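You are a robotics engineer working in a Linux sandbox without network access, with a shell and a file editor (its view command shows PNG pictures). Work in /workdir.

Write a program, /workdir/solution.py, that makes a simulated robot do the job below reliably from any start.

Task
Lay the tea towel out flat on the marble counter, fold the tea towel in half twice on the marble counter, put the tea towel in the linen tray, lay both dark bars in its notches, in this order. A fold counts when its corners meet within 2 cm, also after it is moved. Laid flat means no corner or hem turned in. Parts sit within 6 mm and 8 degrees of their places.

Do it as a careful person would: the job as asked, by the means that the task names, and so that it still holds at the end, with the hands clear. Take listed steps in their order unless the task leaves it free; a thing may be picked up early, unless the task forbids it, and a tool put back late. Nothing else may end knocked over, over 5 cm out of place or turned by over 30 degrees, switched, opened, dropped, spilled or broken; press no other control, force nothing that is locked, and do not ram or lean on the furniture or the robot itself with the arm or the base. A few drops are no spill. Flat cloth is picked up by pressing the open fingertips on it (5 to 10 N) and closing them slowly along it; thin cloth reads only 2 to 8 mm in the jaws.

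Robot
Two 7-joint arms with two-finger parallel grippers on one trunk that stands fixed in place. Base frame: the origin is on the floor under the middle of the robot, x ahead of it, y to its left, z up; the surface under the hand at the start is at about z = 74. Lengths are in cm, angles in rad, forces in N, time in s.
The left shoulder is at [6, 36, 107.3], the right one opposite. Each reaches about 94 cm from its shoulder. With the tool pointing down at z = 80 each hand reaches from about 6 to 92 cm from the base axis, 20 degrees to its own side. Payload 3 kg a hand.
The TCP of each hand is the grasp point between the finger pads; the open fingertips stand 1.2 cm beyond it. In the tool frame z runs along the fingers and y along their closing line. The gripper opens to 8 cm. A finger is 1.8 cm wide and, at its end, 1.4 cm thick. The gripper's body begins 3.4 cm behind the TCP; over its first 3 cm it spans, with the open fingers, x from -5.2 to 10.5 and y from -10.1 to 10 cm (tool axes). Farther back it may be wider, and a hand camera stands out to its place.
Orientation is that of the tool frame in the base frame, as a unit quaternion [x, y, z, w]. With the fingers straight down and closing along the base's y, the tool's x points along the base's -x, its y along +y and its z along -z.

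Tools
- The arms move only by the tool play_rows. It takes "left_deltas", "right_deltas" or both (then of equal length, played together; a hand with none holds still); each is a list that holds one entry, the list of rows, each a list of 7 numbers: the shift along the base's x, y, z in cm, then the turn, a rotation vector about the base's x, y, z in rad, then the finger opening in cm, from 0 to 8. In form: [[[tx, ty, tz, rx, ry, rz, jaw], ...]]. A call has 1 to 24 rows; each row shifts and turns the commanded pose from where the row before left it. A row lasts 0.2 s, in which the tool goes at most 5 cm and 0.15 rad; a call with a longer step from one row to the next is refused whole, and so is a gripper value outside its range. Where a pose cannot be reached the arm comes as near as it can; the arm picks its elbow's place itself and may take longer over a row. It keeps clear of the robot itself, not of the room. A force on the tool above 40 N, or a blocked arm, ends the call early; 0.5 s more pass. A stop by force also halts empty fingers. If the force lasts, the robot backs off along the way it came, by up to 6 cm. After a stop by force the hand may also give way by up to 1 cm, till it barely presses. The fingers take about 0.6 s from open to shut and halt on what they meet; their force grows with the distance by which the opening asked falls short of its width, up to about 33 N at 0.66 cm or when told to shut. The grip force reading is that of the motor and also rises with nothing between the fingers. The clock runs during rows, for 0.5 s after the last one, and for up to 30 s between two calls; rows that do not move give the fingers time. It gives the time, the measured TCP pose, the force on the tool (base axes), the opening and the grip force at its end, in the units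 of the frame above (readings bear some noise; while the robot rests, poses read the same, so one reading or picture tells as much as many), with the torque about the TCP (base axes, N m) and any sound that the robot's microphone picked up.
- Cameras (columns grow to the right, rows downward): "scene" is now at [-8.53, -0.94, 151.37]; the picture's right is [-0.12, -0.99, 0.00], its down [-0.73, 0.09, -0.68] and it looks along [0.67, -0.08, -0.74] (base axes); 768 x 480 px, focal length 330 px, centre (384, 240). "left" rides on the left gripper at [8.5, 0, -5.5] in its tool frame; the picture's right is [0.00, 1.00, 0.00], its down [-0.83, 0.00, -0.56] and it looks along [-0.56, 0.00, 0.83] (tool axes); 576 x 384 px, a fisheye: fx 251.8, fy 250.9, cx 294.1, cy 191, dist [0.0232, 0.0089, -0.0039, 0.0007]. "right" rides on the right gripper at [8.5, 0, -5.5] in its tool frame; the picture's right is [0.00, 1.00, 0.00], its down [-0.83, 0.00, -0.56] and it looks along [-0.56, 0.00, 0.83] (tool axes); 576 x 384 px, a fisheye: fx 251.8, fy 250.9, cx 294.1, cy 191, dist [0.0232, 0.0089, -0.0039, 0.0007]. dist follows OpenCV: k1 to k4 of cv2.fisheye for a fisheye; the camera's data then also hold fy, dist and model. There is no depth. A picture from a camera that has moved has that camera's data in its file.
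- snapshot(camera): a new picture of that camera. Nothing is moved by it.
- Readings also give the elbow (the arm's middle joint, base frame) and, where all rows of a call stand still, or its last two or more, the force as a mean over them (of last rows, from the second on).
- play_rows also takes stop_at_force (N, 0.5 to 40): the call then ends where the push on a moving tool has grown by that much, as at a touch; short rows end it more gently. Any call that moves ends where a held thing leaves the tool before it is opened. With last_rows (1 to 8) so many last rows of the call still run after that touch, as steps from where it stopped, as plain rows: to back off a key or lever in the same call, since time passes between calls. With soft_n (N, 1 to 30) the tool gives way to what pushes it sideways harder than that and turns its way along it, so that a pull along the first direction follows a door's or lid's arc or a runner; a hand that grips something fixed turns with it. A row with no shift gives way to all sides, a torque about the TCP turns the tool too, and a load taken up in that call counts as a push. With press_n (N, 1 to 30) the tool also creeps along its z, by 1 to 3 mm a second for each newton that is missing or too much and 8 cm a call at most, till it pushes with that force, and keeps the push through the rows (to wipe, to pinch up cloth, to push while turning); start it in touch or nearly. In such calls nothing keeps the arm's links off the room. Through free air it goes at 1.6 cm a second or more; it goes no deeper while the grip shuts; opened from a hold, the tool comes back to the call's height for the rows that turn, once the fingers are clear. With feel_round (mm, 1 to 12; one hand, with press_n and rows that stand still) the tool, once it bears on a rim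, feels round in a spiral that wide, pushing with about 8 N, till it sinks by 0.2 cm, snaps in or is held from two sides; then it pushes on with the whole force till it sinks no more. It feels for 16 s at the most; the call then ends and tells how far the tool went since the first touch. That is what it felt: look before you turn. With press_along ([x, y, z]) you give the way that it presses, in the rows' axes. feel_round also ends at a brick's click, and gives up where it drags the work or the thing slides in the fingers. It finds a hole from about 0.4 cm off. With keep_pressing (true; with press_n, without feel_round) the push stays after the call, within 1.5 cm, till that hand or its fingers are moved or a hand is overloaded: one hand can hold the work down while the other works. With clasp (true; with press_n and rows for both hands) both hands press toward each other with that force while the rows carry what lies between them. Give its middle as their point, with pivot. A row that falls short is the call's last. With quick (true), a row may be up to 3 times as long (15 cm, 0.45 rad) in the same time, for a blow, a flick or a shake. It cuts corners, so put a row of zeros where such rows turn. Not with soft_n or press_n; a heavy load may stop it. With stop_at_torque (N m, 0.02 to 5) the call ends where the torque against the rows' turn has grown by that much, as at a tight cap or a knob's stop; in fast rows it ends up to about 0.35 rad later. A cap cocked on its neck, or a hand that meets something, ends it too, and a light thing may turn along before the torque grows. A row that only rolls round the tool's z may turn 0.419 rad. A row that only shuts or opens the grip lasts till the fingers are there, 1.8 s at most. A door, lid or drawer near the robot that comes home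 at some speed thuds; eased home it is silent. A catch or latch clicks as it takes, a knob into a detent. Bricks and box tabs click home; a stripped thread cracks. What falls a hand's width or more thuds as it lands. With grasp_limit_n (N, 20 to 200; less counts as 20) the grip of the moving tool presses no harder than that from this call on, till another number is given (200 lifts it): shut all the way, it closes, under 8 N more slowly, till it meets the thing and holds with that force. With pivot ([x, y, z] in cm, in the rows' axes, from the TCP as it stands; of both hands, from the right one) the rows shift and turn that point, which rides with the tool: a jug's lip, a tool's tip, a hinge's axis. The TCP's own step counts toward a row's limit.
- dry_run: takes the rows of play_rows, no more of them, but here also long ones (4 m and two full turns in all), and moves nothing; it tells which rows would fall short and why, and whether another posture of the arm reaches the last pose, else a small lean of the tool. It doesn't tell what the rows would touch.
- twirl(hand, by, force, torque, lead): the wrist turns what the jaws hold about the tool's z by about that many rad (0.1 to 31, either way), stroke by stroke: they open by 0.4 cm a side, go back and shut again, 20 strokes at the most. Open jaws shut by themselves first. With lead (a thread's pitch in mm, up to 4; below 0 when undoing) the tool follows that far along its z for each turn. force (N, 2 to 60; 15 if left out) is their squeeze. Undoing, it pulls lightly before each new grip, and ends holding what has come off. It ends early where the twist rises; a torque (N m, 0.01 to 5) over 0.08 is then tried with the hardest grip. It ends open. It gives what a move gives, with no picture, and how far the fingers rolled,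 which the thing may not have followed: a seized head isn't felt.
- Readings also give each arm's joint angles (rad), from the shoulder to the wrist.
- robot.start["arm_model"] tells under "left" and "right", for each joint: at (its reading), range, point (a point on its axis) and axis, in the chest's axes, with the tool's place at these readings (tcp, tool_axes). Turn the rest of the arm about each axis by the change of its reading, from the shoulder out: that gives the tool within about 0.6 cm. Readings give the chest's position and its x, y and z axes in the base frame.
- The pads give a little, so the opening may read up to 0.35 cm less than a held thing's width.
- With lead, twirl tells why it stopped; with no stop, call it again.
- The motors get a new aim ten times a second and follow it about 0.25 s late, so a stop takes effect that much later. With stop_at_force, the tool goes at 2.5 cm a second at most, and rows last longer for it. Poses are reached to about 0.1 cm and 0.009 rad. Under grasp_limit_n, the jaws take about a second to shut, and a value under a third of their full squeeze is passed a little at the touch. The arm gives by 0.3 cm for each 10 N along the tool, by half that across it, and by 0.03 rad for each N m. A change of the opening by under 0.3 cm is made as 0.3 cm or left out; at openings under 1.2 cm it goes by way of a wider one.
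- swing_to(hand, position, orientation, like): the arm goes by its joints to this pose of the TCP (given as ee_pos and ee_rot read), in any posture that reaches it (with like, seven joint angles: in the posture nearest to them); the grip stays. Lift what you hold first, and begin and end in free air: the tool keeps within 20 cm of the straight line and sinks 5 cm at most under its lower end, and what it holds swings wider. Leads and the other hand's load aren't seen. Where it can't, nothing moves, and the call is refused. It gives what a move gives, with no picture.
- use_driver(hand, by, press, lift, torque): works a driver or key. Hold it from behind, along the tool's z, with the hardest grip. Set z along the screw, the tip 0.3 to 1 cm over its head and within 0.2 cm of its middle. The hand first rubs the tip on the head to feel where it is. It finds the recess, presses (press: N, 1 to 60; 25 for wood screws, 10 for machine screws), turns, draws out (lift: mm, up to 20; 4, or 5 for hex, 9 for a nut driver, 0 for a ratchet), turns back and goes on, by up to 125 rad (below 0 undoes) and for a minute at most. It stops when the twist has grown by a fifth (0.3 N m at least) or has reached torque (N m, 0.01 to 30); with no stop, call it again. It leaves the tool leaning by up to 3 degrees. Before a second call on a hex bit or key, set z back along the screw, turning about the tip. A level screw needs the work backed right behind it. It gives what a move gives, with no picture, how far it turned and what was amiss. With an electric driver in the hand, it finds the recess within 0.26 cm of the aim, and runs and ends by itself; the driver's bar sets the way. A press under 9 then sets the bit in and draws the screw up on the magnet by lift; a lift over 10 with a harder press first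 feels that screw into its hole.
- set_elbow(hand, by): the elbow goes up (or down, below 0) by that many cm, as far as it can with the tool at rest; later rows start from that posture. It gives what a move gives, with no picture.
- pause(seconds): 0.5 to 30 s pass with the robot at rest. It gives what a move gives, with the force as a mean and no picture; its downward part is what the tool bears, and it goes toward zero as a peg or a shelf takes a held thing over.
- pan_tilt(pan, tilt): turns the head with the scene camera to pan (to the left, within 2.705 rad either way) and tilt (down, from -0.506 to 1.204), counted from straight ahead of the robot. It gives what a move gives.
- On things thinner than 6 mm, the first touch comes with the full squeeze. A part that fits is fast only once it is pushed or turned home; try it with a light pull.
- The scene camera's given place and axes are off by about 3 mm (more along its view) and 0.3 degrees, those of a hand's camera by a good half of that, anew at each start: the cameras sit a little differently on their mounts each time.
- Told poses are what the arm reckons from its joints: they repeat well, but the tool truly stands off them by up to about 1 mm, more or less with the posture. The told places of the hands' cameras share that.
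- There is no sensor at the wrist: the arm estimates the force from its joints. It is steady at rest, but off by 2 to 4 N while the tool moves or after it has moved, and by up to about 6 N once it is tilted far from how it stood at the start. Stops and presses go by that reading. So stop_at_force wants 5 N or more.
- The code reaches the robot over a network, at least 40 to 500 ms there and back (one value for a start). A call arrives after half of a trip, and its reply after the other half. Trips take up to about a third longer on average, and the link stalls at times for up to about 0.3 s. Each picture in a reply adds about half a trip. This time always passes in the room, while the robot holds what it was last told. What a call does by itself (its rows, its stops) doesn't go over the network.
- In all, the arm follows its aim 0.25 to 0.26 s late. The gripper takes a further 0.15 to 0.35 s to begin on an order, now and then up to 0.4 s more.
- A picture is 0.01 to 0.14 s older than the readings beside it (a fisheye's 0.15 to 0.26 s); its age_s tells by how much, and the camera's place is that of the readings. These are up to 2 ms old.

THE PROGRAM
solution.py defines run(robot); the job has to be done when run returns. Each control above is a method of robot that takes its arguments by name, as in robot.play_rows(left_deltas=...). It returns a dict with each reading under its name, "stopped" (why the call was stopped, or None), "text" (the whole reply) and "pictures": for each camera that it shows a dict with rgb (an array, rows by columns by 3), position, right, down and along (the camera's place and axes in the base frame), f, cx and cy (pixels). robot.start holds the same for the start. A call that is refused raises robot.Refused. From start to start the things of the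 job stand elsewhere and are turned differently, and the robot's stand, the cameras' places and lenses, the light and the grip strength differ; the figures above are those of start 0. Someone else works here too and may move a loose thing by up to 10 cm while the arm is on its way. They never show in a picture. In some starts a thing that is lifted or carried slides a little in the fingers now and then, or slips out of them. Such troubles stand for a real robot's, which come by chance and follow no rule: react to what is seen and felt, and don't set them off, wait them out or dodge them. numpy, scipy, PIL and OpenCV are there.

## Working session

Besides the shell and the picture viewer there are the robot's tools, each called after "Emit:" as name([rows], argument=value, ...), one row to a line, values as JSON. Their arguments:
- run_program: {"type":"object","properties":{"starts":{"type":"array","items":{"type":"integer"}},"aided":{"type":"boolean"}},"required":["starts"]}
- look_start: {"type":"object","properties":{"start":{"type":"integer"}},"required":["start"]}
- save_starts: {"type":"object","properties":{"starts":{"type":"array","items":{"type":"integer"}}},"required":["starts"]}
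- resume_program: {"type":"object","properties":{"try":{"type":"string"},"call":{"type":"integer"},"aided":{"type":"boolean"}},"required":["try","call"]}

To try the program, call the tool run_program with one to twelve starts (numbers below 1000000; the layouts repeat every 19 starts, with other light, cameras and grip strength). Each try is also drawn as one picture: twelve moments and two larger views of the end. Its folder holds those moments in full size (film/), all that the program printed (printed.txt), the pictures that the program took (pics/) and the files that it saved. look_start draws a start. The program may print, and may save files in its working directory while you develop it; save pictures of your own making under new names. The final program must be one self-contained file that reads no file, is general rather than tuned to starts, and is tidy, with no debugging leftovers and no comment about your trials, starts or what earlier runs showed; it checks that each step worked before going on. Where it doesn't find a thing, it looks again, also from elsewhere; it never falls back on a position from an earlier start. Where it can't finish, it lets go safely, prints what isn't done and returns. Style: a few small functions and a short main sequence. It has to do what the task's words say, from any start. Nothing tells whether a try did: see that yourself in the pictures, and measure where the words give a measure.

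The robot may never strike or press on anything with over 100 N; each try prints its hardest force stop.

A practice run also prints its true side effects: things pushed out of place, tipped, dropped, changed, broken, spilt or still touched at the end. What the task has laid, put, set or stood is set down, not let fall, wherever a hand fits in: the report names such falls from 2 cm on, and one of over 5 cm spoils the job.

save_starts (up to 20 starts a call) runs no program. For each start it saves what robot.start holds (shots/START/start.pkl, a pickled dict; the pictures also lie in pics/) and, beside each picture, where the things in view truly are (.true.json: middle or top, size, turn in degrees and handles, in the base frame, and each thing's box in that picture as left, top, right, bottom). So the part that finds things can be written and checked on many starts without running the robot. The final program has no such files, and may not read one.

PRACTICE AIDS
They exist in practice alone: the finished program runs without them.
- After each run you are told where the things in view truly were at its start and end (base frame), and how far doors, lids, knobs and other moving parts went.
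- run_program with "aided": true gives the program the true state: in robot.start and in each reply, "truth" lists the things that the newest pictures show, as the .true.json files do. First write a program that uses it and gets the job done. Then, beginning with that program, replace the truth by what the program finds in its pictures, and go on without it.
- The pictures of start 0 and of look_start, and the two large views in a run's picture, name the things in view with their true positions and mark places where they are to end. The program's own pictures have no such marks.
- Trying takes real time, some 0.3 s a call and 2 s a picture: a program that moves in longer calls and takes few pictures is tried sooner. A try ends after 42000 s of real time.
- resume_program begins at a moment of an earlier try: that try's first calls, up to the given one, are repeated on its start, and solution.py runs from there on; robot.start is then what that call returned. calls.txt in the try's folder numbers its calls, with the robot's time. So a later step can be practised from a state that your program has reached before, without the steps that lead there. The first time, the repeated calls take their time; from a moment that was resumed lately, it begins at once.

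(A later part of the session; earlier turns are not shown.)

```bash
cd /workdir; cat src/p4_towel.py; cat dev/spy.py; cat dev/swq.py; cat dev/f3.py
```

```text
# ---------------------------------------------------------------- finding the way about

Site = namedtuple("Site", "front left back lane")


def first_sight(arms):
    for tilt in (0.85, 0.7, 1.0, 0.85):
        counter = find_counter(arms.look("scene"))
        if counter:
            return counter
        arms.robot.pan_tilt(pan=0, tilt=tilt)
    raise Trouble("the marble counter does not show")


def look_with_both(arms, x, y, z):
    arms.move(left=[pose((x, y + 22), z, 0)], right=[pose((x, y - 22), z, 0)])
    arms.rest(0.5)
    return [arms.look(hand) for hand in HANDS]


def survey(arms):
    """The marble's edges, how far back it is free, and the y of the middle of the towel's place."""
    rough = first_sight(arms)
    fronts = [seen.front for seen in map(find_counter, look_with_both(arms, rough.front + 11, rough.left - 50, 107))
              if seen and abs(seen.front - rough.front - 1.5) < 2.5]
    counter = Counter(max(fronts, default=rough.front + 1.5) + 0.25, rough.left)
    card = find_card(look_with_both(arms, counter.front + 23, counter.left - 46, 116), counter)
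    lane = np.clip(counter.left - 34, 8, 21)
    back = min([counter.front + 45] + [x for x, y in card if y > lane - 24])
    return Site(*counter, max(back, counter.front + 30), lane)


def parked(site, hand):
    return pose((site.front + 10, site.lane + {"left": 26, "right": -44}[hand]), 104, 0)


def see_cloth(arms, site, hand, z=TOP + 0.1):
    cloth = Cloth(arms.look(hand), site, z)
    if cloth.mask.sum() < 60 * cloth.res ** 2:
        raise Trouble("the towel does not show")
    return cloth


def view(arms, site, hand, at, height, z=TOP + 0.1):
    """The towel at the level z, as one hand's camera sees it from over a place."""
    arms.jaw[hand] = 1.5
    arms.move(**{hand: [pose((max(at[0], NEAREST), at[1]), height, 0)]})
    return see_cloth(arms, site, hand, z)


def overview(arms, site):
    """The towel as seen from over its place, or else from over the tray."""
    arms.move(right=[parked(site, "right")])
    with suppress(Trouble):
        cloth = view(arms, site, "left", (site.front + 12, site.lane + 2), 107)
        if cloth.points(cloth.mask)[:, 1].mean() > site.lane - 28:
            return cloth
    arms.move(left=[parked(site, "left")])
    return view(arms, site, "right", (site.front + 12, site.lane - 44), 107)


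def abreast(y, span, *points):
    """Paths for both hands, facing each other, through points (x, z) or (x, z, tilt of the fingers toward the robot)."""
    return {hand: [pose((x, y + side * span / 2), z, -90 * side, side * sum(tilt)) for x, z, *tilt in points]
            for hand, side in SIDE.items()}


def put_down(arms, site):
    """Lower what cloth the hands hold on to the counter, and take them clear."""
    apart = arms.at("left") - arms.at("right")
    if np.linalg.norm(apart) < 22:
        arms.grip(4, "left")
        arms.shift(left=[*14 * unit(apart[:2]), 3])
    laden = {hand: arms.aloft(hand, 88) for hand in HANDS
             if arms.holds(hand) and (arms.at(hand)[2] > 86 or arms.at(hand)[0] < site.front)}
    idle = [hand for hand in HANDS if hand not in laden]
    if idle:
        with suppress(Trouble):
            arms.release(4, *idle)
            arms.move(**{hand: [parked(site, hand)] for hand in idle})
    if laden:
        shift = site.lane - np.mean([start[1] for start in laden.values()])
        with suppress(Trouble):
            arms.move(step=3, **{hand: [start] + [pose((site.front + 14, start[1] + shift), z, start[3]) for z in (start[2], 81)]
                                 for hand, start in laden.items()})
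        with suppress(Trouble):
            arms.release(4, *laden)


# ---------------------------------------------------------------- spreading the towel

def long_edge(corner):
    """The point of the long hem that is pinched to hold a corner."""
    across = left_of(corner.long)
    return Edge(corner.at + INSET * corner.long, corner.long, across * np.sign(across @ corner.short))


def handed(corner, hand):
    """The corner with that hem taken as its long one which the hand would hold at the front of the flat towel."""
    if (left_of(corner.long) @ corner.short > 0) == (hand == "left"):
        return corner
    return corner._replace(long=corner.short, short=corner.long)


def can_pinch(site, hand, corner):
    spot = over(hand, long_edge(handed(corner, hand)), TOUCH)
    return (reach(hand, spot) < 80 and abs(spot[3] - MID_YAW[hand]) < 155
            and site.front - 1.5 < spot[0] < site.back - 9)


def draw_in(arms, site, hand, corner):
    """Slide a corner inward if it lies too near the shoulder, or so near the counter's edge that a finger would miss the top."""
    edge = long_edge(corner)
    lack = site.front + 0.3 - (edge.at - 2 * edge.inward)[0]
    slide = (lack + 1.5) * way(0) * (lack > 0)
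    while reach(hand, edge.at + slide) < CRAMPED:
        slide += 2 * way(-50 * SIDE[hand])
    if slide.any():
        x, y = corner.at + 5 * unit(corner.long + corner.short)
        at = np.array([max(x, site.front + 2), y])
        arms.stroke(PUSH, 0, **{hand: (pose(at, TOUCH, 0), pose(at + slide, TOUCH, 0))})
    return corner._replace(at=corner.at + slide)


def pinch_corners(arms, site, **corners):
    """Hover over the corners and pinch them if they lie open in a close picture; tell whether they did."""
    corners = {hand: draw_in(arms, site, hand, handed(corner, hand)) for hand, corner in corners.items()}
    arms.jaw.update(dict.fromkeys(corners, 6))
    arms.move(**{hand: [over(hand, long_edge(corner), z) for z in (max(arms.at(hand)[2] - 8, 88), 87)]
                 for hand, corner in corners.items()})
    edges = {}
    for hand, corner in corners.items():
        again = [handed(c, hand) for c in find_corners(Cloth(arms.look(hand), site), CLEAR)]
        again = [c for c in again if np.linalg.norm(c.at - corner.at) < 4 and c.long @ corner.long > 0.7]
        if not again:
            return False
        edges[hand] = long_edge(again[0])
    arms.pinch(4.8, **edges)
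    return True


def pinch_tip(arms, hand, cloth, outward):
    """Pinch the part of the towel that stands out farthest in a direction."""
    along = way(MID_YAW[hand] + (heading(outward) - MID_YAW[hand]) % 180 - 90)
    edge = Edge(tip_of(cloth, outward)[0], along, -outward)
    arms.move(**{hand: [over(hand, edge, max(arms.at(hand)[2] - 8, 92))]})
    arms.pinch(5.4, **{hand: edge})


def pinch_flap(arms, site, cloth):
    """Pinch one of the narrowest tips of the towel's outline with the left hand."""
    tips = [(outward, *tip_of(cloth, outward)) for outward in map(way, range(0, 360, 15))]
    tips = [(area * np.random.uniform(1, 1.5), outward) for outward, (x, y), area in tips
            if site.front + 1 - 2 * outward[0] < x < site.back - 9 and site.lane - 24 < y < site.left - 3]
    if not tips:
        return fetch_towel(arms, site, cloth)
    pinch_tip(arms, "left", cloth, min(tips, key=lambda tip: tip[0])[1])


def fetch_towel(arms, site, cloth):
    """Pinch a towel that has strayed from its place anywhere, to bring it back."""
    points = cloth.points(~cloth.grown(~cloth.mask, 3) & (cloth.x > site.front + 1))
    if not len(points):
        raise Trouble("the towel is out of reach")
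    at = points[np.argmin(np.linalg.norm(points - points.mean(0) - np.random.normal(0, 2, 2), axis=1))]
    hand = "left" if at[1] > site.lane - 20 else "right"
    arms.move(**{other: [pose((max(at[0], NEAREST), at[1]), 100, 0) if other == hand else parked(site, other)] for other in HANDS})
    arms.pinch(6, **{hand: Edge(at, way(0), np.zeros(2))})
    arms.rise(hand, z=122)
    raise Trouble("the towel has to come back to its place")


def trail(arms, site, path):
    """Hang the towel from the left hand and draw it along the counter, so that its lowest corner trails behind.

    The path holds points (y, z), with y counted from where it ends. The towel hangs free at the second one.
    """
    x, end = site.front + 13, min(site.left - 4, site.lane + 28)
    spots = [pose((x, end + y), z, -90) for y, z in path]
    arms.move(left=[pose((x, arms.at("left")[1]), 104, arms.here("left")[3]), *spots[:2]], right=[parked(site, "right")] * 3)
    arms.rest(1)
    arms.move(step=3, left=spots[2:])


def pinch_tail(arms, site):
    """Trail the towel, lower down if it hangs short, and pinch its end with the right hand."""
    for path in (((-39, 138), (-54, 136), (-50, 132), (-21, 122), (0, 101)),
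                 ((-25, 118), (-40, 114), (-37, 107), (-18, 94), (0, 80))):
        trail(arms, site, path)
        head = arms.at("left")[1]
        for _ in range(3):
            cloth = view(arms, site, "right", (site.front + 11, head - 42), 102)
            if head - tip_of(cloth, way(-90))[0][1] < 22:
                break
            with suppress(Trouble):
                pinch_tip(arms, "right", cloth, way(-90))
                return arms.rise("right", z=82)
    raise Trouble("the towel does not trail")


def lay_diagonal(arms, site):
    """Stretch the towel, held by opposite corners, and lay it as a triangle whose free corners point at the robot."""
    y, span = min(site.lane + 29, site.left - 5) - 25, np.clip(np.linalg.norm(arms.at("left") - arms.at("right")), 27.5, 46)
    near, far = max(site.front - 3, NEAREST - 2), min(site.front + 30, site.back - 7)
    arms.move(**abreast(y, span, (site.front + 10, 108), (near, 106)))
    arms.feel(8, **abreast(y, 51, (near, 106)))
    span = arms.at("left")[1] - arms.at("right")[1] - 2
    arms.move(step=2.5, **abreast(y, span, (near, 100), (near + 7, 96), (far, 84)))
    arms.release(4, "right")


def pinch_mate(arms, site):
    """Pinch the triangle's free corner that shares a long hem with the one in the left hand, if it lies on top."""
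    held = arms.at("left")[:2]
    cloth = view(arms, site, "right", (site.front + 9, held[1] - 36), 101)
    for corner in (handed(c, "right") for c in find_corners(cloth, CLEAR)):
        hem = held - corner.at
        if (SHORT + 0.5 < np.linalg.norm(hem) < LONG + 1 and hem[0] > 7 and unit(hem) @ corner.long > 0.8
                and can_pinch(site, "right", corner) and lies_on_top(cloth, corner)):
            return pinch_corners(arms, site, right=corner)
    return False


def lay_flat(arms, site):
    """Hang the towel by its long hem and lay it down toward the robot."""
    arms.rise(*HANDS, z=84)
    arms.move(**abreast(site.lane, 35, (site.front + 14, 115)))
    arms.feel(10, **abreast(site.lane, SPAN, (site.front + 14, 115)))
    span = arms.at("left")[1] - arms.at("right")[1]
    if span < 38:
        raise Trouble("the hands hold no long hem")
    x = np.clip(site.back + 2.5, site.front + 37.5, site.front + 42)
    arms.move(step=3, **abreast(site.lane, span, (x, 113, -10), (x, 110.5, -10)))
    arms.rest(1.5)
    arms.move(step=3.5, **abreast(site.lane, span, (x - 8, 105.5, -10), (x - 33.5, 79.8),
                                  (min(x - 33.5, front_line(site) + 4), 79.8)))
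    arms.release(5, *HANDS)


def front_line(site):
    """The x at which the spread towel's near hem belongs: behind the counter's edge if there is room for that."""
    return np.clip(site.back - SHORT - 0.5, site.front - 2.5, max(site.front + 1.5, NEAREST - 2))


def slide_sheet(arms, site, points, x):
    """Press on the spread towel at two points and slide them till they lie abreast at x."""
    goals = np.c_[[x, x], site.lane + np.array([0.5, -0.5]) * np.linalg.norm(points[0] - points[1])]
    arms.stroke(PUSH, 8, **{hand: (pose(at, TOUCH, 0), pose(goal, TOUCH, 0)) for hand, at, goal in zip(HANDS, points, goals)})


def smooth(arms, site, sheet):
    """Slide the towel till its near hem hangs over the counter's edge and falls open, and draw it back."""
    x, hem = max(site.front + 2, NEAREST), site.front - 7
    slide_sheet(arms, site, sheet.at([14, -14], [x - hem - SHORT / 2] * 2), x)
    depth = min(30, site.back - 5 - front_line(site))
    slide_sheet(arms, site, np.array([(hem + depth, site.lane + y) for y in (14, -14)]), front_line(site) + depth)


def square_up(arms, site, sheet):
    """Slide the spread towel on to its place."""
    depth = 9 if sheet_corners(sheet)[:2, 0].mean() > front_line(site) + 2 else min(28, site.back - 6 - front_line(site))
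    slide_sheet(arms, site, sheet.at([14, -14], [depth - SHORT / 2] * 2), front_line(site) + depth + 0.5)


def unskew(arms, site, sheet, by):
    """Stretch the spread towel's shorter diagonal, so that its far hem goes so far to the left."""
    depth = min(SHORT - 4, site.back - 6 - sheet_corners(sheet)[:2, 0].mean())
    left, right = sheet.at([LONG / 2 - 4, 4 - LONG / 2], np.array([depth, 4])[::1 if by > 0 else -1] - SHORT / 2)
    pull = (0.5 + 0.5 * abs(by)) * unit(left - right)
    arms.stroke(PUSH, 0, left=(pose(left, TOUCH, 0), pose(left + pull, TOUCH, 0)),
                right=(pose(right, TOUCH, 0), pose(right - pull, TOUCH, 0)))


def spread_by_hem(arms, site, cloth, sheet):
    """Lay a nearly flat towel down anew by its two near corners, if they lie open."""
    corners = find_corners(cloth, CLEAR + 0.03)
    hem = {hand: c for hand, at in zip(HANDS, sheet_corners(sheet)) for c in corners
           if np.linalg.norm(c.at - at) < 2 and can_pinch(site, hand, c)}
    if len(hem) < 2 or not pinch_corners(arms, site, **hem):
        return False
    lay_flat(arms, site)
    return True


def spread_by_corner(arms, site, cloth):
    """From one corner, get the one opposite, then the other end of its long hem, and lay the towel down.

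    Where a corner does not show, the towel is left stretched out, which brings others to light.
    """
    corners = [c for c in find_corners(cloth, CLEAR + 0.02) if can_pinch(site, "left", c) and c.at[1] > site.lane - 20]
    corners.sort(key=lambda c: c.misfit + 0.02 * (handed(c, "left") is not c) + 0.002 * (c.at[0] - c.at[1]))
    arms.move(right=[arms.aloft("right", 95), parked(site, "right")])
    by_corner = any(pinch_corners(arms, site, left=corner) for corner in corners[:3])
    if not by_corner:
        pinch_flap(arms, site, overview(arms, site))
    pinch_tail(arms, site)
    lay_diagonal(arms, site)
    if by_corner and pinch_mate(arms, site):
        lay_flat(arms, site)
    else:
        arms.release(4, "left")


def in_place(site, sheet):
    near = sheet_corners(sheet)[:2]
    behind = near[:, 0] - front_line(site)
    return -1.8 < behind.min() and behind.max() < 7 and np.ptp(behind) < 5 and abs(near[:, 1].mean() - site.lane) < 6


def spread(arms, site):
    """Lay the towel out flat, and give how it lies."""
    remedies = 0
    for done in arms.attempts(ROUNDS):
        cloth, sheet = overview(arms, site), None
        for hand in HANDS:
            arms.untwist(hand)
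        with suppress(Trouble):
            sheet = fit_sheet(cloth, site)
        uneven = sheet and unevenness(sheet) > 1 + min(0.08 * done, 0.5)
        try:
            if not sheet or sheet.misfit > 0.11 or (uneven and remedies > 2):
                remedies = 0
                spread_by_corner(arms, site, cloth)
            elif uneven:
                remedies += 1
                if remedies % 2 or not spread_by_hem(arms, site, cloth, sheet):
                    smooth(arms, site, sheet)
            elif not in_place(site, sheet):
                square_up(arms, site, sheet)
            elif abs(skew(sheet) - SKEW) > 0.5 + 0.05 * done:
                unskew(arms, site, sheet, SKEW - skew(sheet))
            else:
                return sheet
        except Trouble as trouble:
            print("Spreading the towel again:", trouble)
            put_down(arms, site)
    raise Trouble("the towel is not laid flat")


# ---- dev wrapper
import builtins, os, sys, traceback, json
START = int(os.getcwd().split("start")[-1]) if "start" in os.getcwd() else 0
def log(*a):
    with open("log.txt", "a") as f: builtins.print(*a, file=f)
def print(*a):
    log("**", *a)
R = lambda v, n=1: str(np.round(np.asarray(v, float), n).tolist()).replace(", ", ",")
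class Spy:
    def __init__(s, robot): s.r = robot; s.start = robot.start; s.Refused = robot.Refused; s.n = 0; s.seen = {}; s.truth = robot.start.get("truth")
    def __getattr__(s, name):
        def f(**k):
            r = getattr(s.r, name)(**k); s.n += 1
            who = ">".join(fr.name for fr in traceback.extract_stack()[:-1] if fr.filename == f.__code__.co_filename and fr.name not in ("run", "_run", "play", "trial", "stow_towel", "g", "pinch_corners", "<listcomp>", "<dictcomp>", "<module>"))
            line = f"{s.n} [{r.get('t', 0):.0f}] {who}"
            if name == "snapshot": line += " " + k["camera"]
            else:
                for h in HANDS:
                    if h + "_deltas" in k: line += f" {h[0].upper()}{R(r[h + '_ee_pos'])} F{np.round(r[h + '_force']).astype(int).tolist()} o{r[h + '_opening']}".replace(", ", ",")
                for h in HANDS:
                    if h + "_deltas" in k or k.get("hand") == h: line += f" J{h[0]}{R(r[h + '_joint angles'])}"
                if r.get("stopped"): line += " STOP " + r["stopped"][:70]
                short = [x for x in r.get("text", "").split("\n") if " short" in x or "reach" in x]
                if short: line += " SHORT " + " ".join(short)[:400]
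            s.truth = r.get("truth") or s.truth
            new = {}
            for t in r.get("truth") or []:
                if t["name"] == "tea towel": new["T"] = f"{t['own_corners']} {t['lies_open']} {t['top_z']}".replace(", ", ",")
                if t["name"] == "linen tray" and "centre" in t: new["Y"] = R(t["centre"] + [t["yaw"]])
                if t["name"] == "dark bar": new["B"] = (new.get("B", "") + " " + R(t["centre"] + [t["yaw"], t["tilt"]])).strip()
            for key, v in new.items():
                if v != s.seen.get(key): line += f"\n      {key} " + v
                s.seen[key] = v
            log(line)
            return r
        return f
_find = find_corners
def find_corners(cloth, limit=0.2):
    cs = _find(cloth, 0.14)
    log("   corners", [(np.round(c.at, 1).tolist(), round(heading(c.long)), round(heading(c.short)), round(float(c.misfit), 3)) for c in cs[:6]])
    return [c for c in cs if c.misfit < limit]
def spied(name, show, only=lambda caller: True):
    inner = globals()[name]
    def g(*a, **k):
        r = inner(*a, **k)
        if only(sys._getframe(1).f_code.co_name): log("   " + name, show(r, *a))
        return r
    globals()[name] = g
P = lambda p: p and R(np.r_[p.at, p.angle], 2)
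spied("in_order", lambda q, *a: f"{R(q)} sides {R(sides(q))}")
spied("find_boxes", lambda r, pic, c, box: f"{box.size} {box.bottom} " + " ".join(map(P, r)))
spied("fit_box", lambda r, *a: P(r), lambda caller: caller != "find_boxes")
spied("bar_shift", lambda r, *a: r and round(r, 2))
spied("lies_on_top", lambda r, *a: r)
spied("survey", lambda r, *a: R(r))
spied("fit_sheet", lambda r, *a: f"U {unevenness(r):.2f} skew {skew(r):.2f} std {r.misfit:.3f} flaw {r.flaw:.2f} tips {R(8.49 - np.linalg.norm(sheet_corners(r) - sheet_corners(r, 6), axis=1))} sides {R(sides(sheet_corners(r)))} quad {R(sheet_corners(r))}")
_run = globals().get("run")
def run(robot):
    try: (globals().get("trial") or _run)(Spy(robot))
    except Exception:
        log("** " + traceback.format_exc()[-400:].replace("\n", " "))
spied("fit_pack", lambda r, *a: f"std {r.misfit:.3f} flaw {r.flaw:.2f}")
_fp = fit_pack
def fit_pack(cloth, quad):
    top = _fp(cloth, quad)
    log("   pack", R(top.at(LONG / 2, SHORT / 2) - quad[0]), R(top.at(LONG / 2, 0) - quad[1]))
    return top
def _truth(robot):
    return np.array([t for t in robot.truth if t["name"] == "tea towel"][0]["own_corners"])
_fo, _pd, _wm, _sc, _ft, _hm = fold_once, pdist, with_mate, see_corners, fit_top, hem_middle
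def fold_once(arms, site, sheet):
    global ORDER, ROBOT
    ROBOT = arms.robot
    if ROBOT.truth:
        S = _truth(ROBOT); A, B = S[:, 0].argsort()[:2], S[:, 0].argsort()[2:]
        nl, nr = A[np.argsort(-S[A, 1])]; fl, fr = B[np.argsort(-S[B, 1])]; ORDER = [fr, nr, nl, fl]
        log("   flat", R(S[ORDER]), sheet.reds)
    return _fo(arms, site, sheet)
def see_corners(arms, site, z):
    c = _sc(arms, site, z)
    if ROBOT.truth: log("   peek", "strip" if z < TOP + .5 else "swing", R(_truth(ROBOT)[ORDER]), R(arms.at("left")), R(outermost(c), 2))
    return c
def pdist(points):
    log("   gap", round(_pd(points).max(), 2), R(points, 2)); return _pd(points)
spied("with_mate", lambda r, *a: R(r, 2))
spied("fit_top", lambda r, *a: f"{r.misfit:.3f}")
spied("hem_middle", lambda r, sheet, side: f"{side} {R(r.at, 2)}", lambda c: True)
_cs = check_stowed
def check_stowed(arms, site):
    try: _cs(arms, site)
    finally:
        if ROBOT.truth: log("   peek tray", R(_truth(ROBOT)[ORDER]), "[0,0,0] [0,0]")
import sys,glob,re,numpy as np
sp=lambda T,n=3:np.linalg.norm((T[:,None]-T)[...,:n],axis=2).max()
for run in sys.argv[1:]:
  for d in sorted(glob.glob(f'runs/{int(run):03d}_start*')):
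    print(d[5:]); t=''
    for l in open(d+'/log.txt'):
        w=l.split()
        if l[0].isdigit() and w[1]!='[0]': t=w[1]
        if l.startswith('**'): print('  ',t,l.strip()[:150])
        if l.startswith('   flat'): S=np.array(eval(w[1]))
        if l.startswith('   ends'): e=eval(l[8:]); print('  ',t,'aim off L %+.2f R %+.2f'%(eval(e[0][0])[0]-S[2:,0].mean(),eval(e[1][0])[0]-S[:2,0].mean()),'moved',e[0][1],e[1][1],e[0][2],e[1][2],end='')
        if l.startswith('   peek'):
            P=np.array(eval(w[2]))
            if w[1]=='strip': print('  L',(P[3]-P[2]).round(1)[:2],'R',(P[0]-P[1]).round(1)[:2]); continue
            print('     %-20s split %+.1f,%+.1f mid %+.1f,%+.1f low %+.1f,%+.1f z %s  %.1f/%.1f'%(w[1],*(P[2]-P[3])[:2],*(P[2:].mean(0)-P[:2].mean(0))[:2],*(P[0]-P[1])[:2],(P[:,2]-74).round(1),sp(P,2),sp(P)))
TRIES, ROUNDS = 3, 6
def lay_bars(arms, site): pass
```

Emit:
run_program(starts=[323,324,325,326,328,330,332,334,336,338,339,341], aided=true)

```text
start 323: the program ran to its end; ended at 1243 s after 485 calls; force stops 0; side effects: none; picture: runs/082_start323/film.png
truly, at the start (base frame, cm): tea towel middle [66.6, 24.0, 76.1], its own corners [[51.0, 19.4, 74.1], [65.8, 16.9, 74.1], [74.7, 32.6, 74.1], [68.4, 25.5, 81.4]], 22% lying open; marble counter top [75.0, -9.0, 74.0], turned 90.0 degrees; linen tray top [73.5, -47.0, 74.8], turned -90.0 degrees; dark bar middle [51.5, -42.7, 74.8], turned -93.0 degrees; dark bar middle [56.5, -46.5, 74.8], turned -92.0 degrees; linen tray middle [73.5, -47.0, 76.3], turned -90.0 degrees
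truly, at the end (base frame, cm): tea towel middle [64.1, 7.6, 74.2], its own corners [[46.7, 30.5, 75.1], [46.8, -14.4, 74.1], [81.0, -12.9, 74.1], [81.8, 29.1, 75.0]], 98% lying open; marble counter top [75.0, -9.0, 74.0], turned 90.0 degrees; linen tray top [73.5, -47.0, 74.8], turned -90.0 degrees; dark bar middle [51.5, -42.7, 74.8], turned -93.0 degrees; dark bar middle [56.5, -46.5, 74.8], turned -92.0 degrees; wing nut middle [55.0, 47.5, 75.2], turned -120.0 degrees; thick washer middle [66.5, 48.5, 74.4], turned -90.0 degrees; wing nut middle [59.5, 54.5, 75.2], turned -70.0 degrees; linen tray middle [73.5, -47.0, 76.3], turned -90.0 degrees; pusher block middle [74.0, 47.5, 75.8], turned -90.0 degrees; thick washer middle [67.5, 55.0, 74.4], turned -90.0 degrees; follower disc middle [78.0, 55.0, 75.8], turned -90.0 degrees
truly, parts that move: blue mailer left inner wall turns from 90 (shut) to 0 (open) degrees: -0 at the start, -0 to -0 on the way, -0 at the end; blue mailer left front ear turns from 90 (shut) to 0 (open) degrees: -0 at the start, -0 to -0 on the way, -0 at the end; blue mailer front wall turns from 90 (shut) to 0 (open) degrees: 0 at the start, 0 to 0 on the way, 0 at the end

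start 324: the program ran to its end; ended at 353 s after 165 calls; force stops 0; side effects: none; picture: runs/082_start324/film.png
truly, at the start (base frame, cm): tea towel middle [62.6, 39.8, 76.1], its own corners [[47.0, 38.2, 74.1], [60.8, 33.1, 74.1], [70.7, 48.0, 74.1], [62.8, 39.2, 79.0]], 21% lying open; marble counter top [64.9, 1.0, 74.0], turned 90.0 degrees; linen tray top [63.5, -37.0, 74.8], turned -90.0 degrees; dark bar middle [41.1, -30.3, 74.8], turned -88.0 degrees; dark bar middle [45.9, -35.5, 74.8], turned -91.0 degrees; mailer leaflet middle [78.6, 12.9, 88.7], turned -93.0 degrees; pusher block middle [64.0, 57.5, 75.8], turned -90.0 degrees; linen tray middle [63.5, -37.0, 76.3], turned -90.0 degrees; thick washer middle [56.5, 58.5, 74.4], turned -90.0 degrees; wing nut middle [45.0, 57.5, 75.2], turned -120.0 degrees; follower disc middle [68.0, 65.0, 75.8], turned -90.0 degrees; thick washer middle [57.5, 65.0, 74.4], turned -90.0 degrees; wing nut middle [49.5, 64.5, 75.2], turned -70.0 degrees
truly, at the end (base frame, cm): tea towel middle [63.1, -37.9, 75.2], its own corners [[52.0, -29.4, 75.8], [52.0, -29.4, 75.1], [52.2, -29.2, 74.9], [52.8, -29.5, 76.4]], 25% lying open; marble counter top [64.9, 1.0, 74.0], turned 90.0 degrees; linen tray top [63.5, -37.0, 74.8], turned -90.0 degrees; dark bar middle [41.1, -30.3, 74.8], turned -88.0 degrees; dark bar middle [45.9, -35.5, 74.8], turned -91.0 degrees; linen tray middle [63.5, -37.0, 76.3], turned -90.0 degrees; wing nut middle [45.0, 57.5, 75.2], turned -120.0 degrees; hopper lid middle [70.5, -58.3, 74.7], turned -90.0 degrees; thick washer middle [56.5, 58.5, 74.4], turned -90.0 degrees; copper hopper middle [60.5, -62.8, 76.3], turned -90.0 degrees; wing nut middle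 [49.5, 64.5, 75.2], turned -70.0 degrees; pusher block middle [64.0, 57.5, 75.8], turned -90.0 degrees; thick washer middle [57.5, 65.0, 74.4], turned -90.0 degrees; grounds drawer middle [46.4, -62.8, 76.3], turned -90.0 degrees; ring burr middle [69.5, -68.3, 75.1], turned -20.0 degrees; follower disc middle [68.0, 65.0, 75.8], turned -90.0 degrees
truly, parts that move: blue mailer left inner wall turns from 90 (shut) to 0 (open) degrees: -0 at the start, -0 to -0 on the way, -0 at the end; blue mailer left front ear turns from 90 (shut) to 0 (open) degrees: -0 at the start, -0 to -0 on the way, -0 at the end; blue mailer left outer wall turns from 90 (shut) to 0 (open) degrees: -0 at the start, -0 to -0 on the way, -0 at the end; blue mailer front wall turns from 90 (shut) to 0 (open) degrees: 0 at the start, 0 to 0 on the way, 0 at the end

start 325: the program ran to its end; ended at 1124 s after 480 calls; force stops 0; side effects: none; picture: runs/082_start325/film.png
truly, at the start (base frame, cm): tea towel middle [63.0, 27.7, 75.9], its own corners [[47.1, 24.6, 74.1], [60.1, 20.2, 74.1], [71.7, 35.6, 74.1], [67.3, 35.7, 74.7]], 21% lying open; marble counter top [70.0, -4.0, 74.0], turned 90.0 degrees; linen tray top [68.5, -42.0, 74.8], turned -90.0 degrees; dark bar middle [45.6, -32.1, 74.8], turned -95.0 degrees; dark bar middle [50.4, -37.3, 74.8], turned -91.0 degrees; linen tray middle [68.5, -42.0, 76.3], turned -90.0 degrees; mailer leaflet middle [86.4, -1.4, 88.7], turned -93.0 degrees; grounds drawer middle [51.4, -67.8, 76.3], turned -90.0 degrees; copper hopper middle [65.5, -67.8, 76.3], turned -90.0 degrees; hopper lid middle [75.5, -63.3, 74.7], turned -90.0 degrees
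truly, at the end (base frame, cm): tea towel middle [59.4, 13.4, 74.1], its own corners [[77.1, 36.0, 74.1], [76.3, -8.8, 74.6], [41.7, -9.2, 74.6], [42.5, 34.4, 74.2]], 98% lying open; marble counter top [70.0, -4.0, 74.0], turned 90.0 degrees; linen tray top [68.5, -42.0, 74.8], turned -90.0 degrees; dark bar middle [45.6, -32.1, 74.8], turned -95.0 degrees; dark bar middle [50.4, -37.3, 74.8], turned -91.0 degrees; wing nut middle [50.0, 52.5, 75.2], turned -120.0 degrees; thick washer middle [61.5, 53.5, 74.4], turned -90.0 degrees; wing nut middle [54.5, 59.5, 75.2], turned -70.0 degrees; linen tray middle [68.5, -42.0, 76.3], turned -90.0 degrees; pusher block middle [69.0, 52.5, 75.8], turned -90.0 degrees; thick washer middle [62.5, 60.0, 74.4], turned -90.0 degrees; follower disc middle [73.0, 60.0, 75.8], turned -90.0 degrees
truly, parts that move: blue mailer left front ear turns from 90 (shut) to 0 (open) degrees: -0 at the start, -0 to -0 on the way, -0 at the end; blue mailer front wall turns from 90 (shut) to 0 (open) degrees: 0 at the start, 0 to 0 on the way, 0 at the end; blue mailer right front ear turns from 90 (shut) to 0 (open) degrees: -0 at the start, -0 to -0 on the way, -0 at the end; blue mailer right outer wall turns from 90 (shut) to 0 (open) degrees: -0 at the start, -0 to -0 on the way, -0 at the end

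start 326: the program ran to its end; ended at 253 s after 115 calls; force stops 0; side effects: none; picture: runs/082_start326/film.png
truly, at the start (base frame, cm): tea towel middle [62.3, 28.4, 76.2], its own corners [[47.6, 22.0, 74.1], [62.6, 21.6, 74.1], [68.8, 38.5, 74.1], [63.6, 25.5, 79.7]], 22% lying open; marble counter top [69.9, -9.0, 74.0], turned 90.0 degrees; linen tray top [68.5, -47.0, 74.8], turned -90.0 degrees; dark bar middle [43.6, -43.6, 74.8], turned -92.0 degrees; dark bar middle [49.4, -45.6, 74.8], turned -79.0 degrees; linen tray middle [68.5, -47.0, 76.3], turned -90.0 degrees; mailer leaflet middle [87.4, -3.2, 88.7], turned -86.0 degrees
truly, at the end (base frame, cm): tea towel middle [67.5, -47.8, 75.1], its own corners [[57.2, -38.6, 75.2], [57.0, -38.7, 75.1], [56.9, -38.6, 74.9], [57.9, -38.8, 76.5]], 26% lying open; marble counter top [69.9, -9.0, 74.0], turned 90.0 degrees; linen tray top [68.5, -47.0, 74.8], turned -90.0 degrees; dark bar middle [43.6, -43.6, 74.8], turned -92.0 degrees; dark bar middle [49.4, -45.6, 74.8], turned -79.0 degrees; linen tray middle [68.5, -47.0, 76.3], turned -90.0 degrees; wing nut middle [50.0, 47.5, 75.2], turned -120.0 degrees; hopper lid middle [75.5, -68.3, 74.7], turned -90.0 degrees; copper hopper middle [65.5, -72.8, 76.3], turned -90.0 degrees; thick washer middle [61.5, 48.5, 74.4], turned -90.0 degrees; wing nut middle [54.5, 54.5, 75.2], turned -70.0 degrees; pusher block middle [69.0, 47.5, 75.8], turned -90.0 degrees; grounds drawer middle [51.4, -72.8, 76.3], turned -90.0 degrees; thick washer middle [62.5, 55.0, 74.4], turned -90.0 degrees; ring burr middle [74.5, -78.3, 75.1], turned -20.0 degrees; follower disc middle [73.0, 55.0, 75.8], turned -90.0 degrees

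start 328: the program ran to its end; ended at 262 s after 115 calls; force stops 0; side effects: none; picture: runs/082_start328/film.png
truly, at the start (base frame, cm): tea towel middle [70.6, 23.6, 76.0], its own corners [[55.2, 24.0, 74.1], [67.8, 17.2, 74.1], [82.7, 29.5, 74.1], [75.1, 29.5, 75.4]], 21% lying open; marble counter top [75.0, -9.0, 74.0], turned 90.0 degrees; linen tray top [73.5, -47.0, 74.8], turned -90.0 degrees; dark bar middle [50.3, -46.6, 74.8], turned -90.0 degrees; dark bar middle [55.4, -50.1, 74.8], turned 94.0 degrees; mailer leaflet middle [93.9, 4.0, 88.7], turned -86.0 degrees
truly, at the end (base frame, cm): tea towel middle [73.0, -48.1, 75.1], its own corners [[62.2, -39.5, 75.8], [62.5, -38.6, 75.2], [62.6, -38.7, 74.9], [63.3, -39.3, 76.0]], 26% lying open; marble counter top [75.0, -9.0, 74.0], turned 90.0 degrees; linen tray top [73.5, -47.0, 74.8], turned -90.0 degrees; dark bar middle [50.3, -46.6, 74.8], turned -90.0 degrees; dark bar middle [55.4, -50.1, 74.8], turned 94.0 degrees; linen tray middle [73.5, -47.0, 76.3], turned -90.0 degrees; wing nut middle [55.0, 47.5, 75.2], turned -120.0 degrees; hopper lid middle [80.5, -68.3, 74.7], turned -90.0 degrees; thick washer middle [66.5, 48.5, 74.4], turned -90.0 degrees; copper hopper middle [70.5, -72.8, 76.3], turned -90.0 degrees; wing nut middle [59.5, 54.5, 75.2], turned -70.0 degrees; pusher block middle [74.0, 47.5, 75.8], turned -90.0 degrees; grounds drawer middle [56.4, -72.8, 76.3], turned -90.0 degrees; thick washer middle [67.5, 55.0, 74.4], turned -90.0 degrees; ring burr middle [79.5, -78.3, 75.1], turned -20.0 degrees; follower disc middle [78.0, 55.0, 75.8], turned -90.0 degrees
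truly, parts that move: blue mailer left front ear turns from 90 (shut) to 0 (open) degrees: -0 at the start, -0 to -0 on the way, -0 at the end; blue mailer left outer wall turns from 90 (shut) to 0 (open) degrees: -0 at the start, -0 to -0 on the way, -0 at the end; blue mailer front wall turns from 90 (shut) to 0 (open) degrees: -0 at the start, -0 to -0 on the way, -0 at the end; blue mailer right front ear turns from 90 (shut) to 0 (open) degrees: -0 at the start, -0 to -0 on the way, -0 at the end; blue mailer right outer wall turns from 90 (shut) to 0 (open) degrees: -0 at the start, -0 to -0 on the way, -0 at the end; blue mailer right inner wall turns from 90 (shut) to 0 (open) degrees: -0 at the start, -0 to -0 on the way, -0 at the end

start 330: the program ran to its end; ended at 407 s after 160 calls; force stops 0; side effects: none; picture: runs/082_start330/film.png
truly, at the start (base frame, cm): tea towel middle [57.1, 19.9, 76.0], its own corners [[41.4, 24.2, 74.1], [53.5, 14.0, 74.1], [69.8, 21.6, 74.1], [62.9, 31.0, 74.1]], 24% lying open; marble counter top [60.0, -14.0, 74.0], turned 90.0 degrees; linen tray top [58.5, -52.0, 74.8], turned -90.0 degrees; dark bar middle [34.4, -50.7, 74.8], turned -100.0 degrees; dark bar middle [40.2, -51.5, 74.8], turned -90.0 degrees; mailer leaflet middle [78.5, -10.1, 88.7], turned -98.0 degrees; linen tray middle [58.5, -52.0, 76.3], turned -90.0 degrees
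truly, at the end (base frame, cm): tea towel middle [58.2, -52.8, 75.2], its own corners [[48.9, -43.4, 76.4], [48.2, -43.3, 74.9], [47.8, -43.0, 76.0], [50.0, -43.4, 76.1]], 26% lying open; marble counter top [60.0, -14.0, 74.0], turned 90.0 degrees; linen tray top [58.5, -52.0, 74.8], turned -90.0 degrees; dark bar middle [34.4, -50.7, 74.8], turned -100.0 degrees; dark bar middle [40.2, -51.5, 74.8], turned -90.0 degrees; linen tray middle [58.5, -52.0, 76.3], turned -90.0 degrees; wing nut middle [40.0, 42.5, 75.2], turned -120.0 degrees; thick washer middle [51.5, 43.5, 74.4], turned -90.0 degrees; wing nut middle [44.5, 49.5, 75.2], turned -70.0 degrees; hopper lid middle [65.5, -73.3, 74.7], turned -90.0 degrees; pusher block middle [59.0, 42.5, 75.8], turned -90.0 degrees; copper hopper middle [55.5, -77.8, 76.3], turned -90.0 degrees; thick washer middle [52.5, 50.0, 74.4], turned -90.0 degrees; grounds drawer middle [41.4, -77.8, 76.3], turned -90.0 degrees; follower disc middle [63.0, 50.0, 75.8], turned -90.0 degrees; ring burr middle [64.5, -83.3, 75.1], turned -20.0 degrees
truly, parts that move: blue mailer left front ear turns from 90 (shut) to 0 (open) degrees: -0 at the start, -0 to -0 on the way, -0 at the end; blue mailer front wall turns from 90 (shut) to 0 (open) degrees: 0 at the start, 0 to 0 on the way, 0 at the end

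start 332: the program ran to its end; ended at 568 s after 275 calls; force stops 0; side effects: none; picture: runs/082_start332/film.png
truly, at the start (base frame, cm): tea towel middle [51.8, 35.2, 76.2], its own corners [[35.4, 32.4, 74.1], [49.0, 28.6, 74.1], [62.5, 42.7, 74.1], [57.3, 38.6, 77.5]], 21% lying open; marble counter top [64.9, 1.0, 74.0], turned 90.0 degrees; linen tray top [63.5, -37.0, 74.8], turned -90.0 degrees; dark bar middle [39.1, -29.6, 74.8], turned -92.0 degrees; dark bar middle [45.3, -44.2, 74.8], turned -96.0 degrees; linen tray middle [63.5, -37.0, 76.3], turned -90.0 degrees; mailer leaflet middle [77.1, 3.1, 88.7], turned -77.0 degrees; copper hopper middle [60.5, -62.8, 76.3], turned -90.0 degrees; hopper lid middle [70.5, -58.3, 74.7], turned -90.0 degrees; grounds drawer middle [46.4, -62.8, 76.3], turned -90.0 degrees; pusher block middle [64.0, 57.5, 75.8], turned -90.0 degrees
truly, at the end (base frame, cm): tea towel middle [52.3, 18.7, 74.2], its own corners [[35.3, 40.3, 74.1], [34.9, -3.6, 75.0], [69.6, -2.9, 74.1], [70.3, 40.6, 74.1]], 92% lying open; marble counter top [64.9, 1.0, 74.0], turned 90.0 degrees; linen tray top [63.5, -37.0, 74.8], turned -90.0 degrees; dark bar middle [39.1, -29.6, 74.8], turned -92.0 degrees; dark bar middle [45.3, -44.2, 74.8], turned -96.0 degrees; wing nut middle [45.0, 57.5, 75.2], turned -120.0 degrees; thick washer middle [56.5, 58.5, 74.4], turned -90.0 degrees; linen tray middle [63.5, -37.0, 76.3], turned -90.0 degrees; wing nut middle [49.5, 64.5, 75.2], turned -70.0 degrees; pusher block middle [64.0, 57.5, 75.8], turned -90.0 degrees; thick washer middle [57.5, 65.0, 74.4], turned -90.0 degrees; follower disc middle [68.0, 65.0, 75.8], turned -90.0 degrees
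truly, parts that move: blue mailer front wall turns from 90 (shut) to 0 (open) degrees: 0 at the start, 0 to 0 on the way, 0 at the end; blue mailer right front ear turns from 90 (shut) to 0 (open) degrees: -0 at the start, -0 to -0 on the way, -0 at the end; blue mailer right outer wall turns from 90 (shut) to 0 (open) degrees: -0 at the start, -0 to -0 on the way, -0 at the end; blue mailer right inner wall turns from 90 (shut) to 0 (open) degrees: -0 at the start, -0 to -0 on the way, -0 at the end

start 334: the program ran to its end; ended at 239 s after 115 calls; force stops 0; side effects: none; picture: runs/082_start334/film.png
truly, at the start (base frame, cm): tea towel middle [64.5, 23.9, 76.0], its own corners [[48.5, 22.6, 74.1], [63.2, 17.3, 74.1], [74.0, 31.6, 74.1], [65.2, 24.5, 80.3]], 22% lying open; marble counter top [70.0, -14.0, 74.0], turned 90.0 degrees; linen tray top [68.5, -52.0, 74.8], turned -90.0 degrees; dark bar middle [44.5, -38.0, 74.8], turned 82.0 degrees; dark bar middle [49.6, -50.7, 74.8], turned -90.0 degrees; linen tray middle [68.5, -52.0, 76.3], turned -90.0 degrees; wing nut middle [50.0, 42.5, 75.2], turned -120.0 degrees
truly, at the end (base frame, cm): tea towel middle [67.8, -53.3, 75.2], its own corners [[57.5, -44.3, 75.5], [56.9, -44.5, 75.1], [57.1, -44.4, 74.9], [57.7, -44.3, 76.0]], 26% lying open; marble counter top [70.0, -14.0, 74.0], turned 90.0 degrees; linen tray top [68.5, -52.0, 74.8], turned -90.0 degrees; dark bar middle [44.5, -38.0, 74.8], turned 82.0 degrees; dark bar middle [49.6, -50.7, 74.8], turned -90.0 degrees; linen tray middle [68.5, -52.0, 76.3], turned -90.0 degrees; wing nut middle [50.0, 42.5, 75.2], turned -120.0 degrees; thick washer middle [61.5, 43.5, 74.4], turned -90.0 degrees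; wing nut middle [54.5, 49.5, 75.2], turned -70.0 degrees; hopper lid middle [75.5, -73.3, 74.7], turned -90.0 degrees; copper hopper middle [65.5, -77.8, 76.3], turned -90.0 degrees; pusher block middle [69.0, 42.5, 75.8], turned -90.0 degrees; thick washer middle [62.5, 50.0, 74.4], turned -90.0 degrees; grounds drawer middle [51.4, -77.8, 76.3], turned -90.0 degrees; follower disc middle [73.0, 50.0, 75.8], turned -90.0 degrees; ring burr middle [74.5, -83.3, 75.1], turned -20.0 degrees
truly, parts that move: blue mailer left front ear turns from 90 (shut) to 0 (open) degrees: -0 at the start, -0 to -0 on the way, -0 at the end; blue mailer front wall turns from 90 (shut) to 0 (open) degrees: 0 at the start, 0 to 0 on the way, 0 at the end; blue mailer right front ear turns from 90 (shut) to 0 (open) degrees: -0 at the start, -0 to -0 on the way, -0 at the end; blue mailer right outer wall turns from 90 (shut) to 0 (open) degrees: -0 at the start, -0 to -0 on the way, -0 at the end; blue mailer right inner wall turns from 90 (shut) to 0 (open) degrees: -0 at the start, -0 to -0 on the way, -0 at the end

start 336: the program ran to its end; ended at 240 s after 112 calls; force stops 0; side effects: none; picture: runs/082_start336/film.png
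truly, at the start (base frame, cm): tea towel middle [67.9, 36.0, 76.0], its own corners [[52.7, 33.6, 74.1], [67.1, 29.3, 74.1], [78.0, 43.3, 74.1], [72.1, 41.9, 76.0]], 21% lying open; marble counter top [79.9, 1.0, 74.0], turned 90.0 degrees; linen tray top [78.5, -37.0, 74.8], turned -90.0 degrees; dark bar middle [55.4, -30.2, 74.8], turned -90.0 degrees; dark bar middle [60.0, -37.9, 74.8], turned -91.0 degrees; linen tray middle [78.5, -37.0, 76.3], turned -90.0 degrees; mailer leaflet middle [98.8, 4.7, 88.7], turned -95.0 degrees; wing nut middle [60.0, 57.5, 75.2], turned -120.0 degrees; thick washer middle [71.5, 58.5, 74.4], turned -90.0 degrees; pusher block middle [79.0, 57.5, 75.8], turned -90.0 degrees
truly, at the end (base frame, cm): tea towel middle [78.2, -37.6, 75.5], its own corners [[66.7, -29.8, 75.1], [66.6, -30.3, 75.1], [66.6, -29.9, 74.9], [67.5, -29.5, 76.4]], 24% lying open; marble counter top [79.9, 1.0, 74.0], turned 90.0 degrees; linen tray top [78.5, -37.0, 74.8], turned -90.0 degrees; dark bar middle [55.4, -30.2, 74.8], turned -90.0 degrees; dark bar middle [60.0, -37.9, 74.8], turned -91.0 degrees; linen tray middle [78.5, -37.0, 76.3], turned -90.0 degrees; wing nut middle [60.0, 57.5, 75.2], turned -120.0 degrees; hopper lid middle [85.5, -58.3, 74.7], turned -90.0 degrees; copper hopper middle [75.5, -62.8, 76.3], turned -90.0 degrees; thick washer middle [71.5, 58.5, 74.4], turned -90.0 degrees; wing nut middle [64.5, 64.5, 75.2], turned -70.0 degrees; pusher block middle [79.0, 57.5, 75.8], turned -90.0 degrees; grounds drawer middle [61.4, -62.8, 76.3], turned -90.0 degrees; thick washer middle [72.5, 65.0, 74.4], turned -90.0 degrees; ring burr middle [84.5, -68.3, 75.1], turned -20.0 degrees; follower disc middle [83.0, 65.0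, 75.8], turned -90.0 degrees
truly, parts that move: blue mailer left front ear turns from 90 (shut) to 0 (open) degrees: -0 at the start, -0 to -0 on the way, -0 at the end; blue mailer front wall turns from 90 (shut) to 0 (open) degrees: 0 at the start, 0 to 0 on the way, 0 at the end

start 338: the program ran to its end; ended at 647 s after 244 calls; force stops 5, the hardest at 57 N; side effects: none; picture: runs/082_start338/film.png
truly, at the start (base frame, cm): tea towel middle [73.4, 42.6, 76.2], its own corners [[57.6, 40.1, 74.1], [70.2, 36.0, 74.1], [83.6, 50.1, 74.1], [77.6, 47.2, 78.1]], 21% lying open; marble counter top [79.9, 6.0, 74.0], turned 90.0 degrees; linen tray top [78.5, -32.0, 74.8], turned -90.0 degrees; dark bar middle [55.4, -19.7, 74.8], turned -96.0 degrees; dark bar middle [61.2, -32.0, 74.8], turned -91.0 degrees; linen tray middle [78.5, -32.0, 76.3], turned -90.0 degrees
truly, at the end (base frame, cm): tea towel middle [78.6, -33.0, 75.2], its own corners [[68.4, -24.0, 76.1], [67.5, -23.8, 74.9], [67.5, -23.9, 75.5], [69.4, -23.8, 75.2]], 26% lying open; marble counter top [79.9, 6.0, 74.0], turned 90.0 degrees; linen tray top [78.5, -32.0, 74.8], turned -90.0 degrees; dark bar middle [55.4, -19.7, 74.8], turned -96.0 degrees; dark bar middle [61.2, -32.0, 74.8], turned -91.0 degrees; linen tray middle [78.5, -32.0, 76.3], turned -90.0 degrees; wing nut middle [60.0, 62.5, 75.2], turned -120.0 degrees; hopper lid middle [85.5, -53.3, 74.7], turned -90.0 degrees; copper hopper middle [75.5, -57.8, 76.3], turned -90.0 degrees; thick washer middle [71.5, 63.5, 74.4], turned -90.0 degrees; wing nut middle [64.5, 69.5, 75.2], turned -70.0 degrees; pusher block middle [79.0, 62.5, 75.8], turned -90.0 degrees; grounds drawer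 middle [61.4, -57.8, 76.3], turned -90.0 degrees; thick washer middle [72.5, 70.0, 74.4], turned -90.0 degrees; ring burr middle [84.5, -63.3, 75.1], turned -20.0 degrees; mailer leaflet middle [96.9, 2.9, 88.7], turned -102.0 degrees
truly, parts that move: blue mailer left inner wall turns from 90 (shut) to 0 (open) degrees: -0 at the start, -0 to -0 on the way, -0 at the end; blue mailer left wall top turns from 90 (shut) to 0 (open) degrees: -0 at the start, -0 to -0 on the way, -0 at the end; blue mailer left outer wall turns from 90 (shut) to 0 (open) degrees: -0 at the start, -0 to -0 on the way, -0 at the end; blue mailer left front ear turns from 90 (shut) to 0 (open) degrees: -0 at the start, -0 to -0 on the way, -0 at the end; blue mailer front wall turns from 90 (shut) to 0 (open) degrees: 0 at the start, 0 to 0 on the way, 0 at the end; blue mailer right outer wall turns from 90 (shut) to 0 (open) degrees: -0 at the start, -0 to -0 on the way, -0 at the end; blue mailer right front ear turns from 90 (shut) to 0 (open) degrees: -0 at the start, -0 to -0 on the way, -0 at the end

start 339: the program ran to its end; ended at 556 s after 231 calls; force stops 0; side effects: none; picture: runs/082_start339/film.png
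truly, at the start (base frame, cm): tea towel middle [75.2, 31.8, 76.0], its own corners [[59.0, 34.9, 74.1], [70.8, 25.8, 74.1], [86.5, 35.0, 74.1], [82.3, 37.4, 74.1]], 23% lying open; marble counter top [75.0, -4.0, 74.0], turned 90.0 degrees; linen tray top [73.5, -42.0, 74.8], turned -90.0 degrees; dark bar middle [48.3, -41.6, 74.8], turned -94.0 degrees; dark bar middle [54.2, -33.8, 74.8], turned -98.0 degrees; linen tray middle [73.5, -42.0, 76.3], turned -90.0 degrees; mailer leaflet middle [89.1, -5.5, 88.7], turned -107.0 degrees; wing nut middle [55.0, 52.5, 75.2], turned -120.0 degrees
truly, at the end (base frame, cm): tea towel middle [72.8, -42.7, 75.2], its own corners [[62.1, -34.5, 76.1], [61.4, -34.3, 75.5], [61.6, -34.5, 75.2], [62.4, -34.3, 76.2]], 26% lying open; marble counter top [75.0, -4.0, 74.0], turned 90.0 degrees; linen tray top [73.5, -42.0, 74.8], turned -90.0 degrees; dark bar middle [48.3, -41.6, 74.8], turned -94.0 degrees; dark bar middle [54.2, -33.8, 74.8], turned -98.0 degrees; linen tray middle [73.5, -42.0, 76.3], turned -90.0 degrees; wing nut middle [55.0, 52.5, 75.2], turned -120.0 degrees; hopper lid middle [80.5, -63.3, 74.7], turned -90.0 degrees; copper hopper middle [70.5, -67.8, 76.3], turned -90.0 degrees; thick washer middle [66.5, 53.5, 74.4], turned -90.0 degrees; wing nut middle [59.5, 59.5, 75.2], turned -70.0 degrees; pusher block middle [74.0, 52.5, 75.8], turned -90.0 degrees; grounds drawer middle [56.4, -67.8, 76.3], turned -90.0 degrees; thick washer middle [67.5, 60.0, 74.4], turned -90.0 degrees; ring burr middle [79.5, -73.3, 75.1], turned -20.0 degrees; follower disc middle [78.0, 60.0, 75.8], turned -90.0 degrees
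truly, parts that move: blue mailer left inner wall turns from 90 (shut) to 0 (open) degrees: -0 at the start, -0 to -0 on the way, -0 at the end; blue mailer left outer wall turns from 90 (shut) to 0 (open) degrees: -0 at the start, -0 to -0 on the way, -0 at the end; blue mailer left front ear turns from 90 (shut) to 0 (open) degrees: -0 at the start, -0 to -0 on the way, -0 at the end; blue mailer front wall turns from 90 (shut) to 0 (open) degrees: -0 at the start, -0 to -0 on the way, -0 at the end; blue mailer right front ear turns from 90 (shut) to 0 (open) degrees: -0 at the start, -0 to -0 on the way, -0 at the end; blue mailer right outer wall turns from 90 (shut) to 0 (open) degrees: -0 at the start, -0 to -0 on the way, -0 at the end; blue mailer right inner wall turns from 90 (shut) to 0 (open) degrees: -0 at the start, -0 to -0 on the way, -0 at the end

start 341: the program ran to its end; ended at 667 s after 284 calls; force stops 0; side effects: none; picture: runs/082_start341/film.png
truly, at the start (base frame, cm): tea towel middle [65.3, 27.7, 76.3], its own corners [[49.5, 24.3, 74.1], [63.8, 21.2, 74.1], [73.7, 34.7, 74.1], [64.4, 26.8, 80.0]], 20% lying open; marble counter top [75.0, -4.0, 74.0], turned 90.0 degrees; linen tray top [73.5, -42.0, 74.8], turned -90.0 degrees; dark bar middle [49.6, -42.7, 74.8], turned -96.0 degrees; dark bar middle [55.5, -33.5, 74.8], turned -87.0 degrees; linen tray middle [73.5, -42.0, 76.3], turned -90.0 degrees; wing nut middle [55.0, 52.5, 75.2], turned -120.0 degrees
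truly, at the end (base frame, cm): tea towel middle [74.6, -43.5, 75.3], its own corners [[64.4, -34.6, 76.2], [63.6, -34.9, 75.1], [63.4, -34.7, 75.5], [64.8, -34.4, 75.8]], 26% lying open; marble counter top [75.0, -4.0, 74.0], turned 90.0 degrees; linen tray top [73.5, -42.0, 74.8], turned -90.0 degrees; dark bar middle [49.6, -42.7, 74.8], turned -96.0 degrees; dark bar middle [55.5, -33.5, 74.8], turned -87.0 degrees; linen tray middle [73.5, -42.0, 76.3], turned -90.0 degrees; wing nut middle [55.0, 52.5, 75.2], turned -120.0 degrees; hopper lid middle [80.5, -63.3, 74.7], turned -90.0 degrees; thick washer middle [66.5, 53.5, 74.4], turned -90.0 degrees; copper hopper middle [70.5, -67.8, 76.3], turned -90.0 degrees; wing nut middle [59.5, 59.5, 75.2], turned -70.0 degrees; pusher block middle [74.0, 52.5, 75.8], turned -90.0 degrees; grounds drawer middle [56.4, -67.8, 76.3], turned -90.0 degrees; thick washer middle [67.5, 60.0, 74.4], turned -90.0 degrees; ring burr middle [79.5, -73.3, 75.1], turned -20.0 degrees; follower disc middle [78.0, 60.0, 75.8], turned -90.0 degrees
truly, parts that move: blue mailer front wall turns from 90 (shut) to 0 (open) degrees: 0 at the start, 0 to 0 on the way, 0 at the end; blue mailer right front ear turns from 90 (shut) to 0 (open) degrees: -0 at the start, -0 to -0 on the way, -0 at the end
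```

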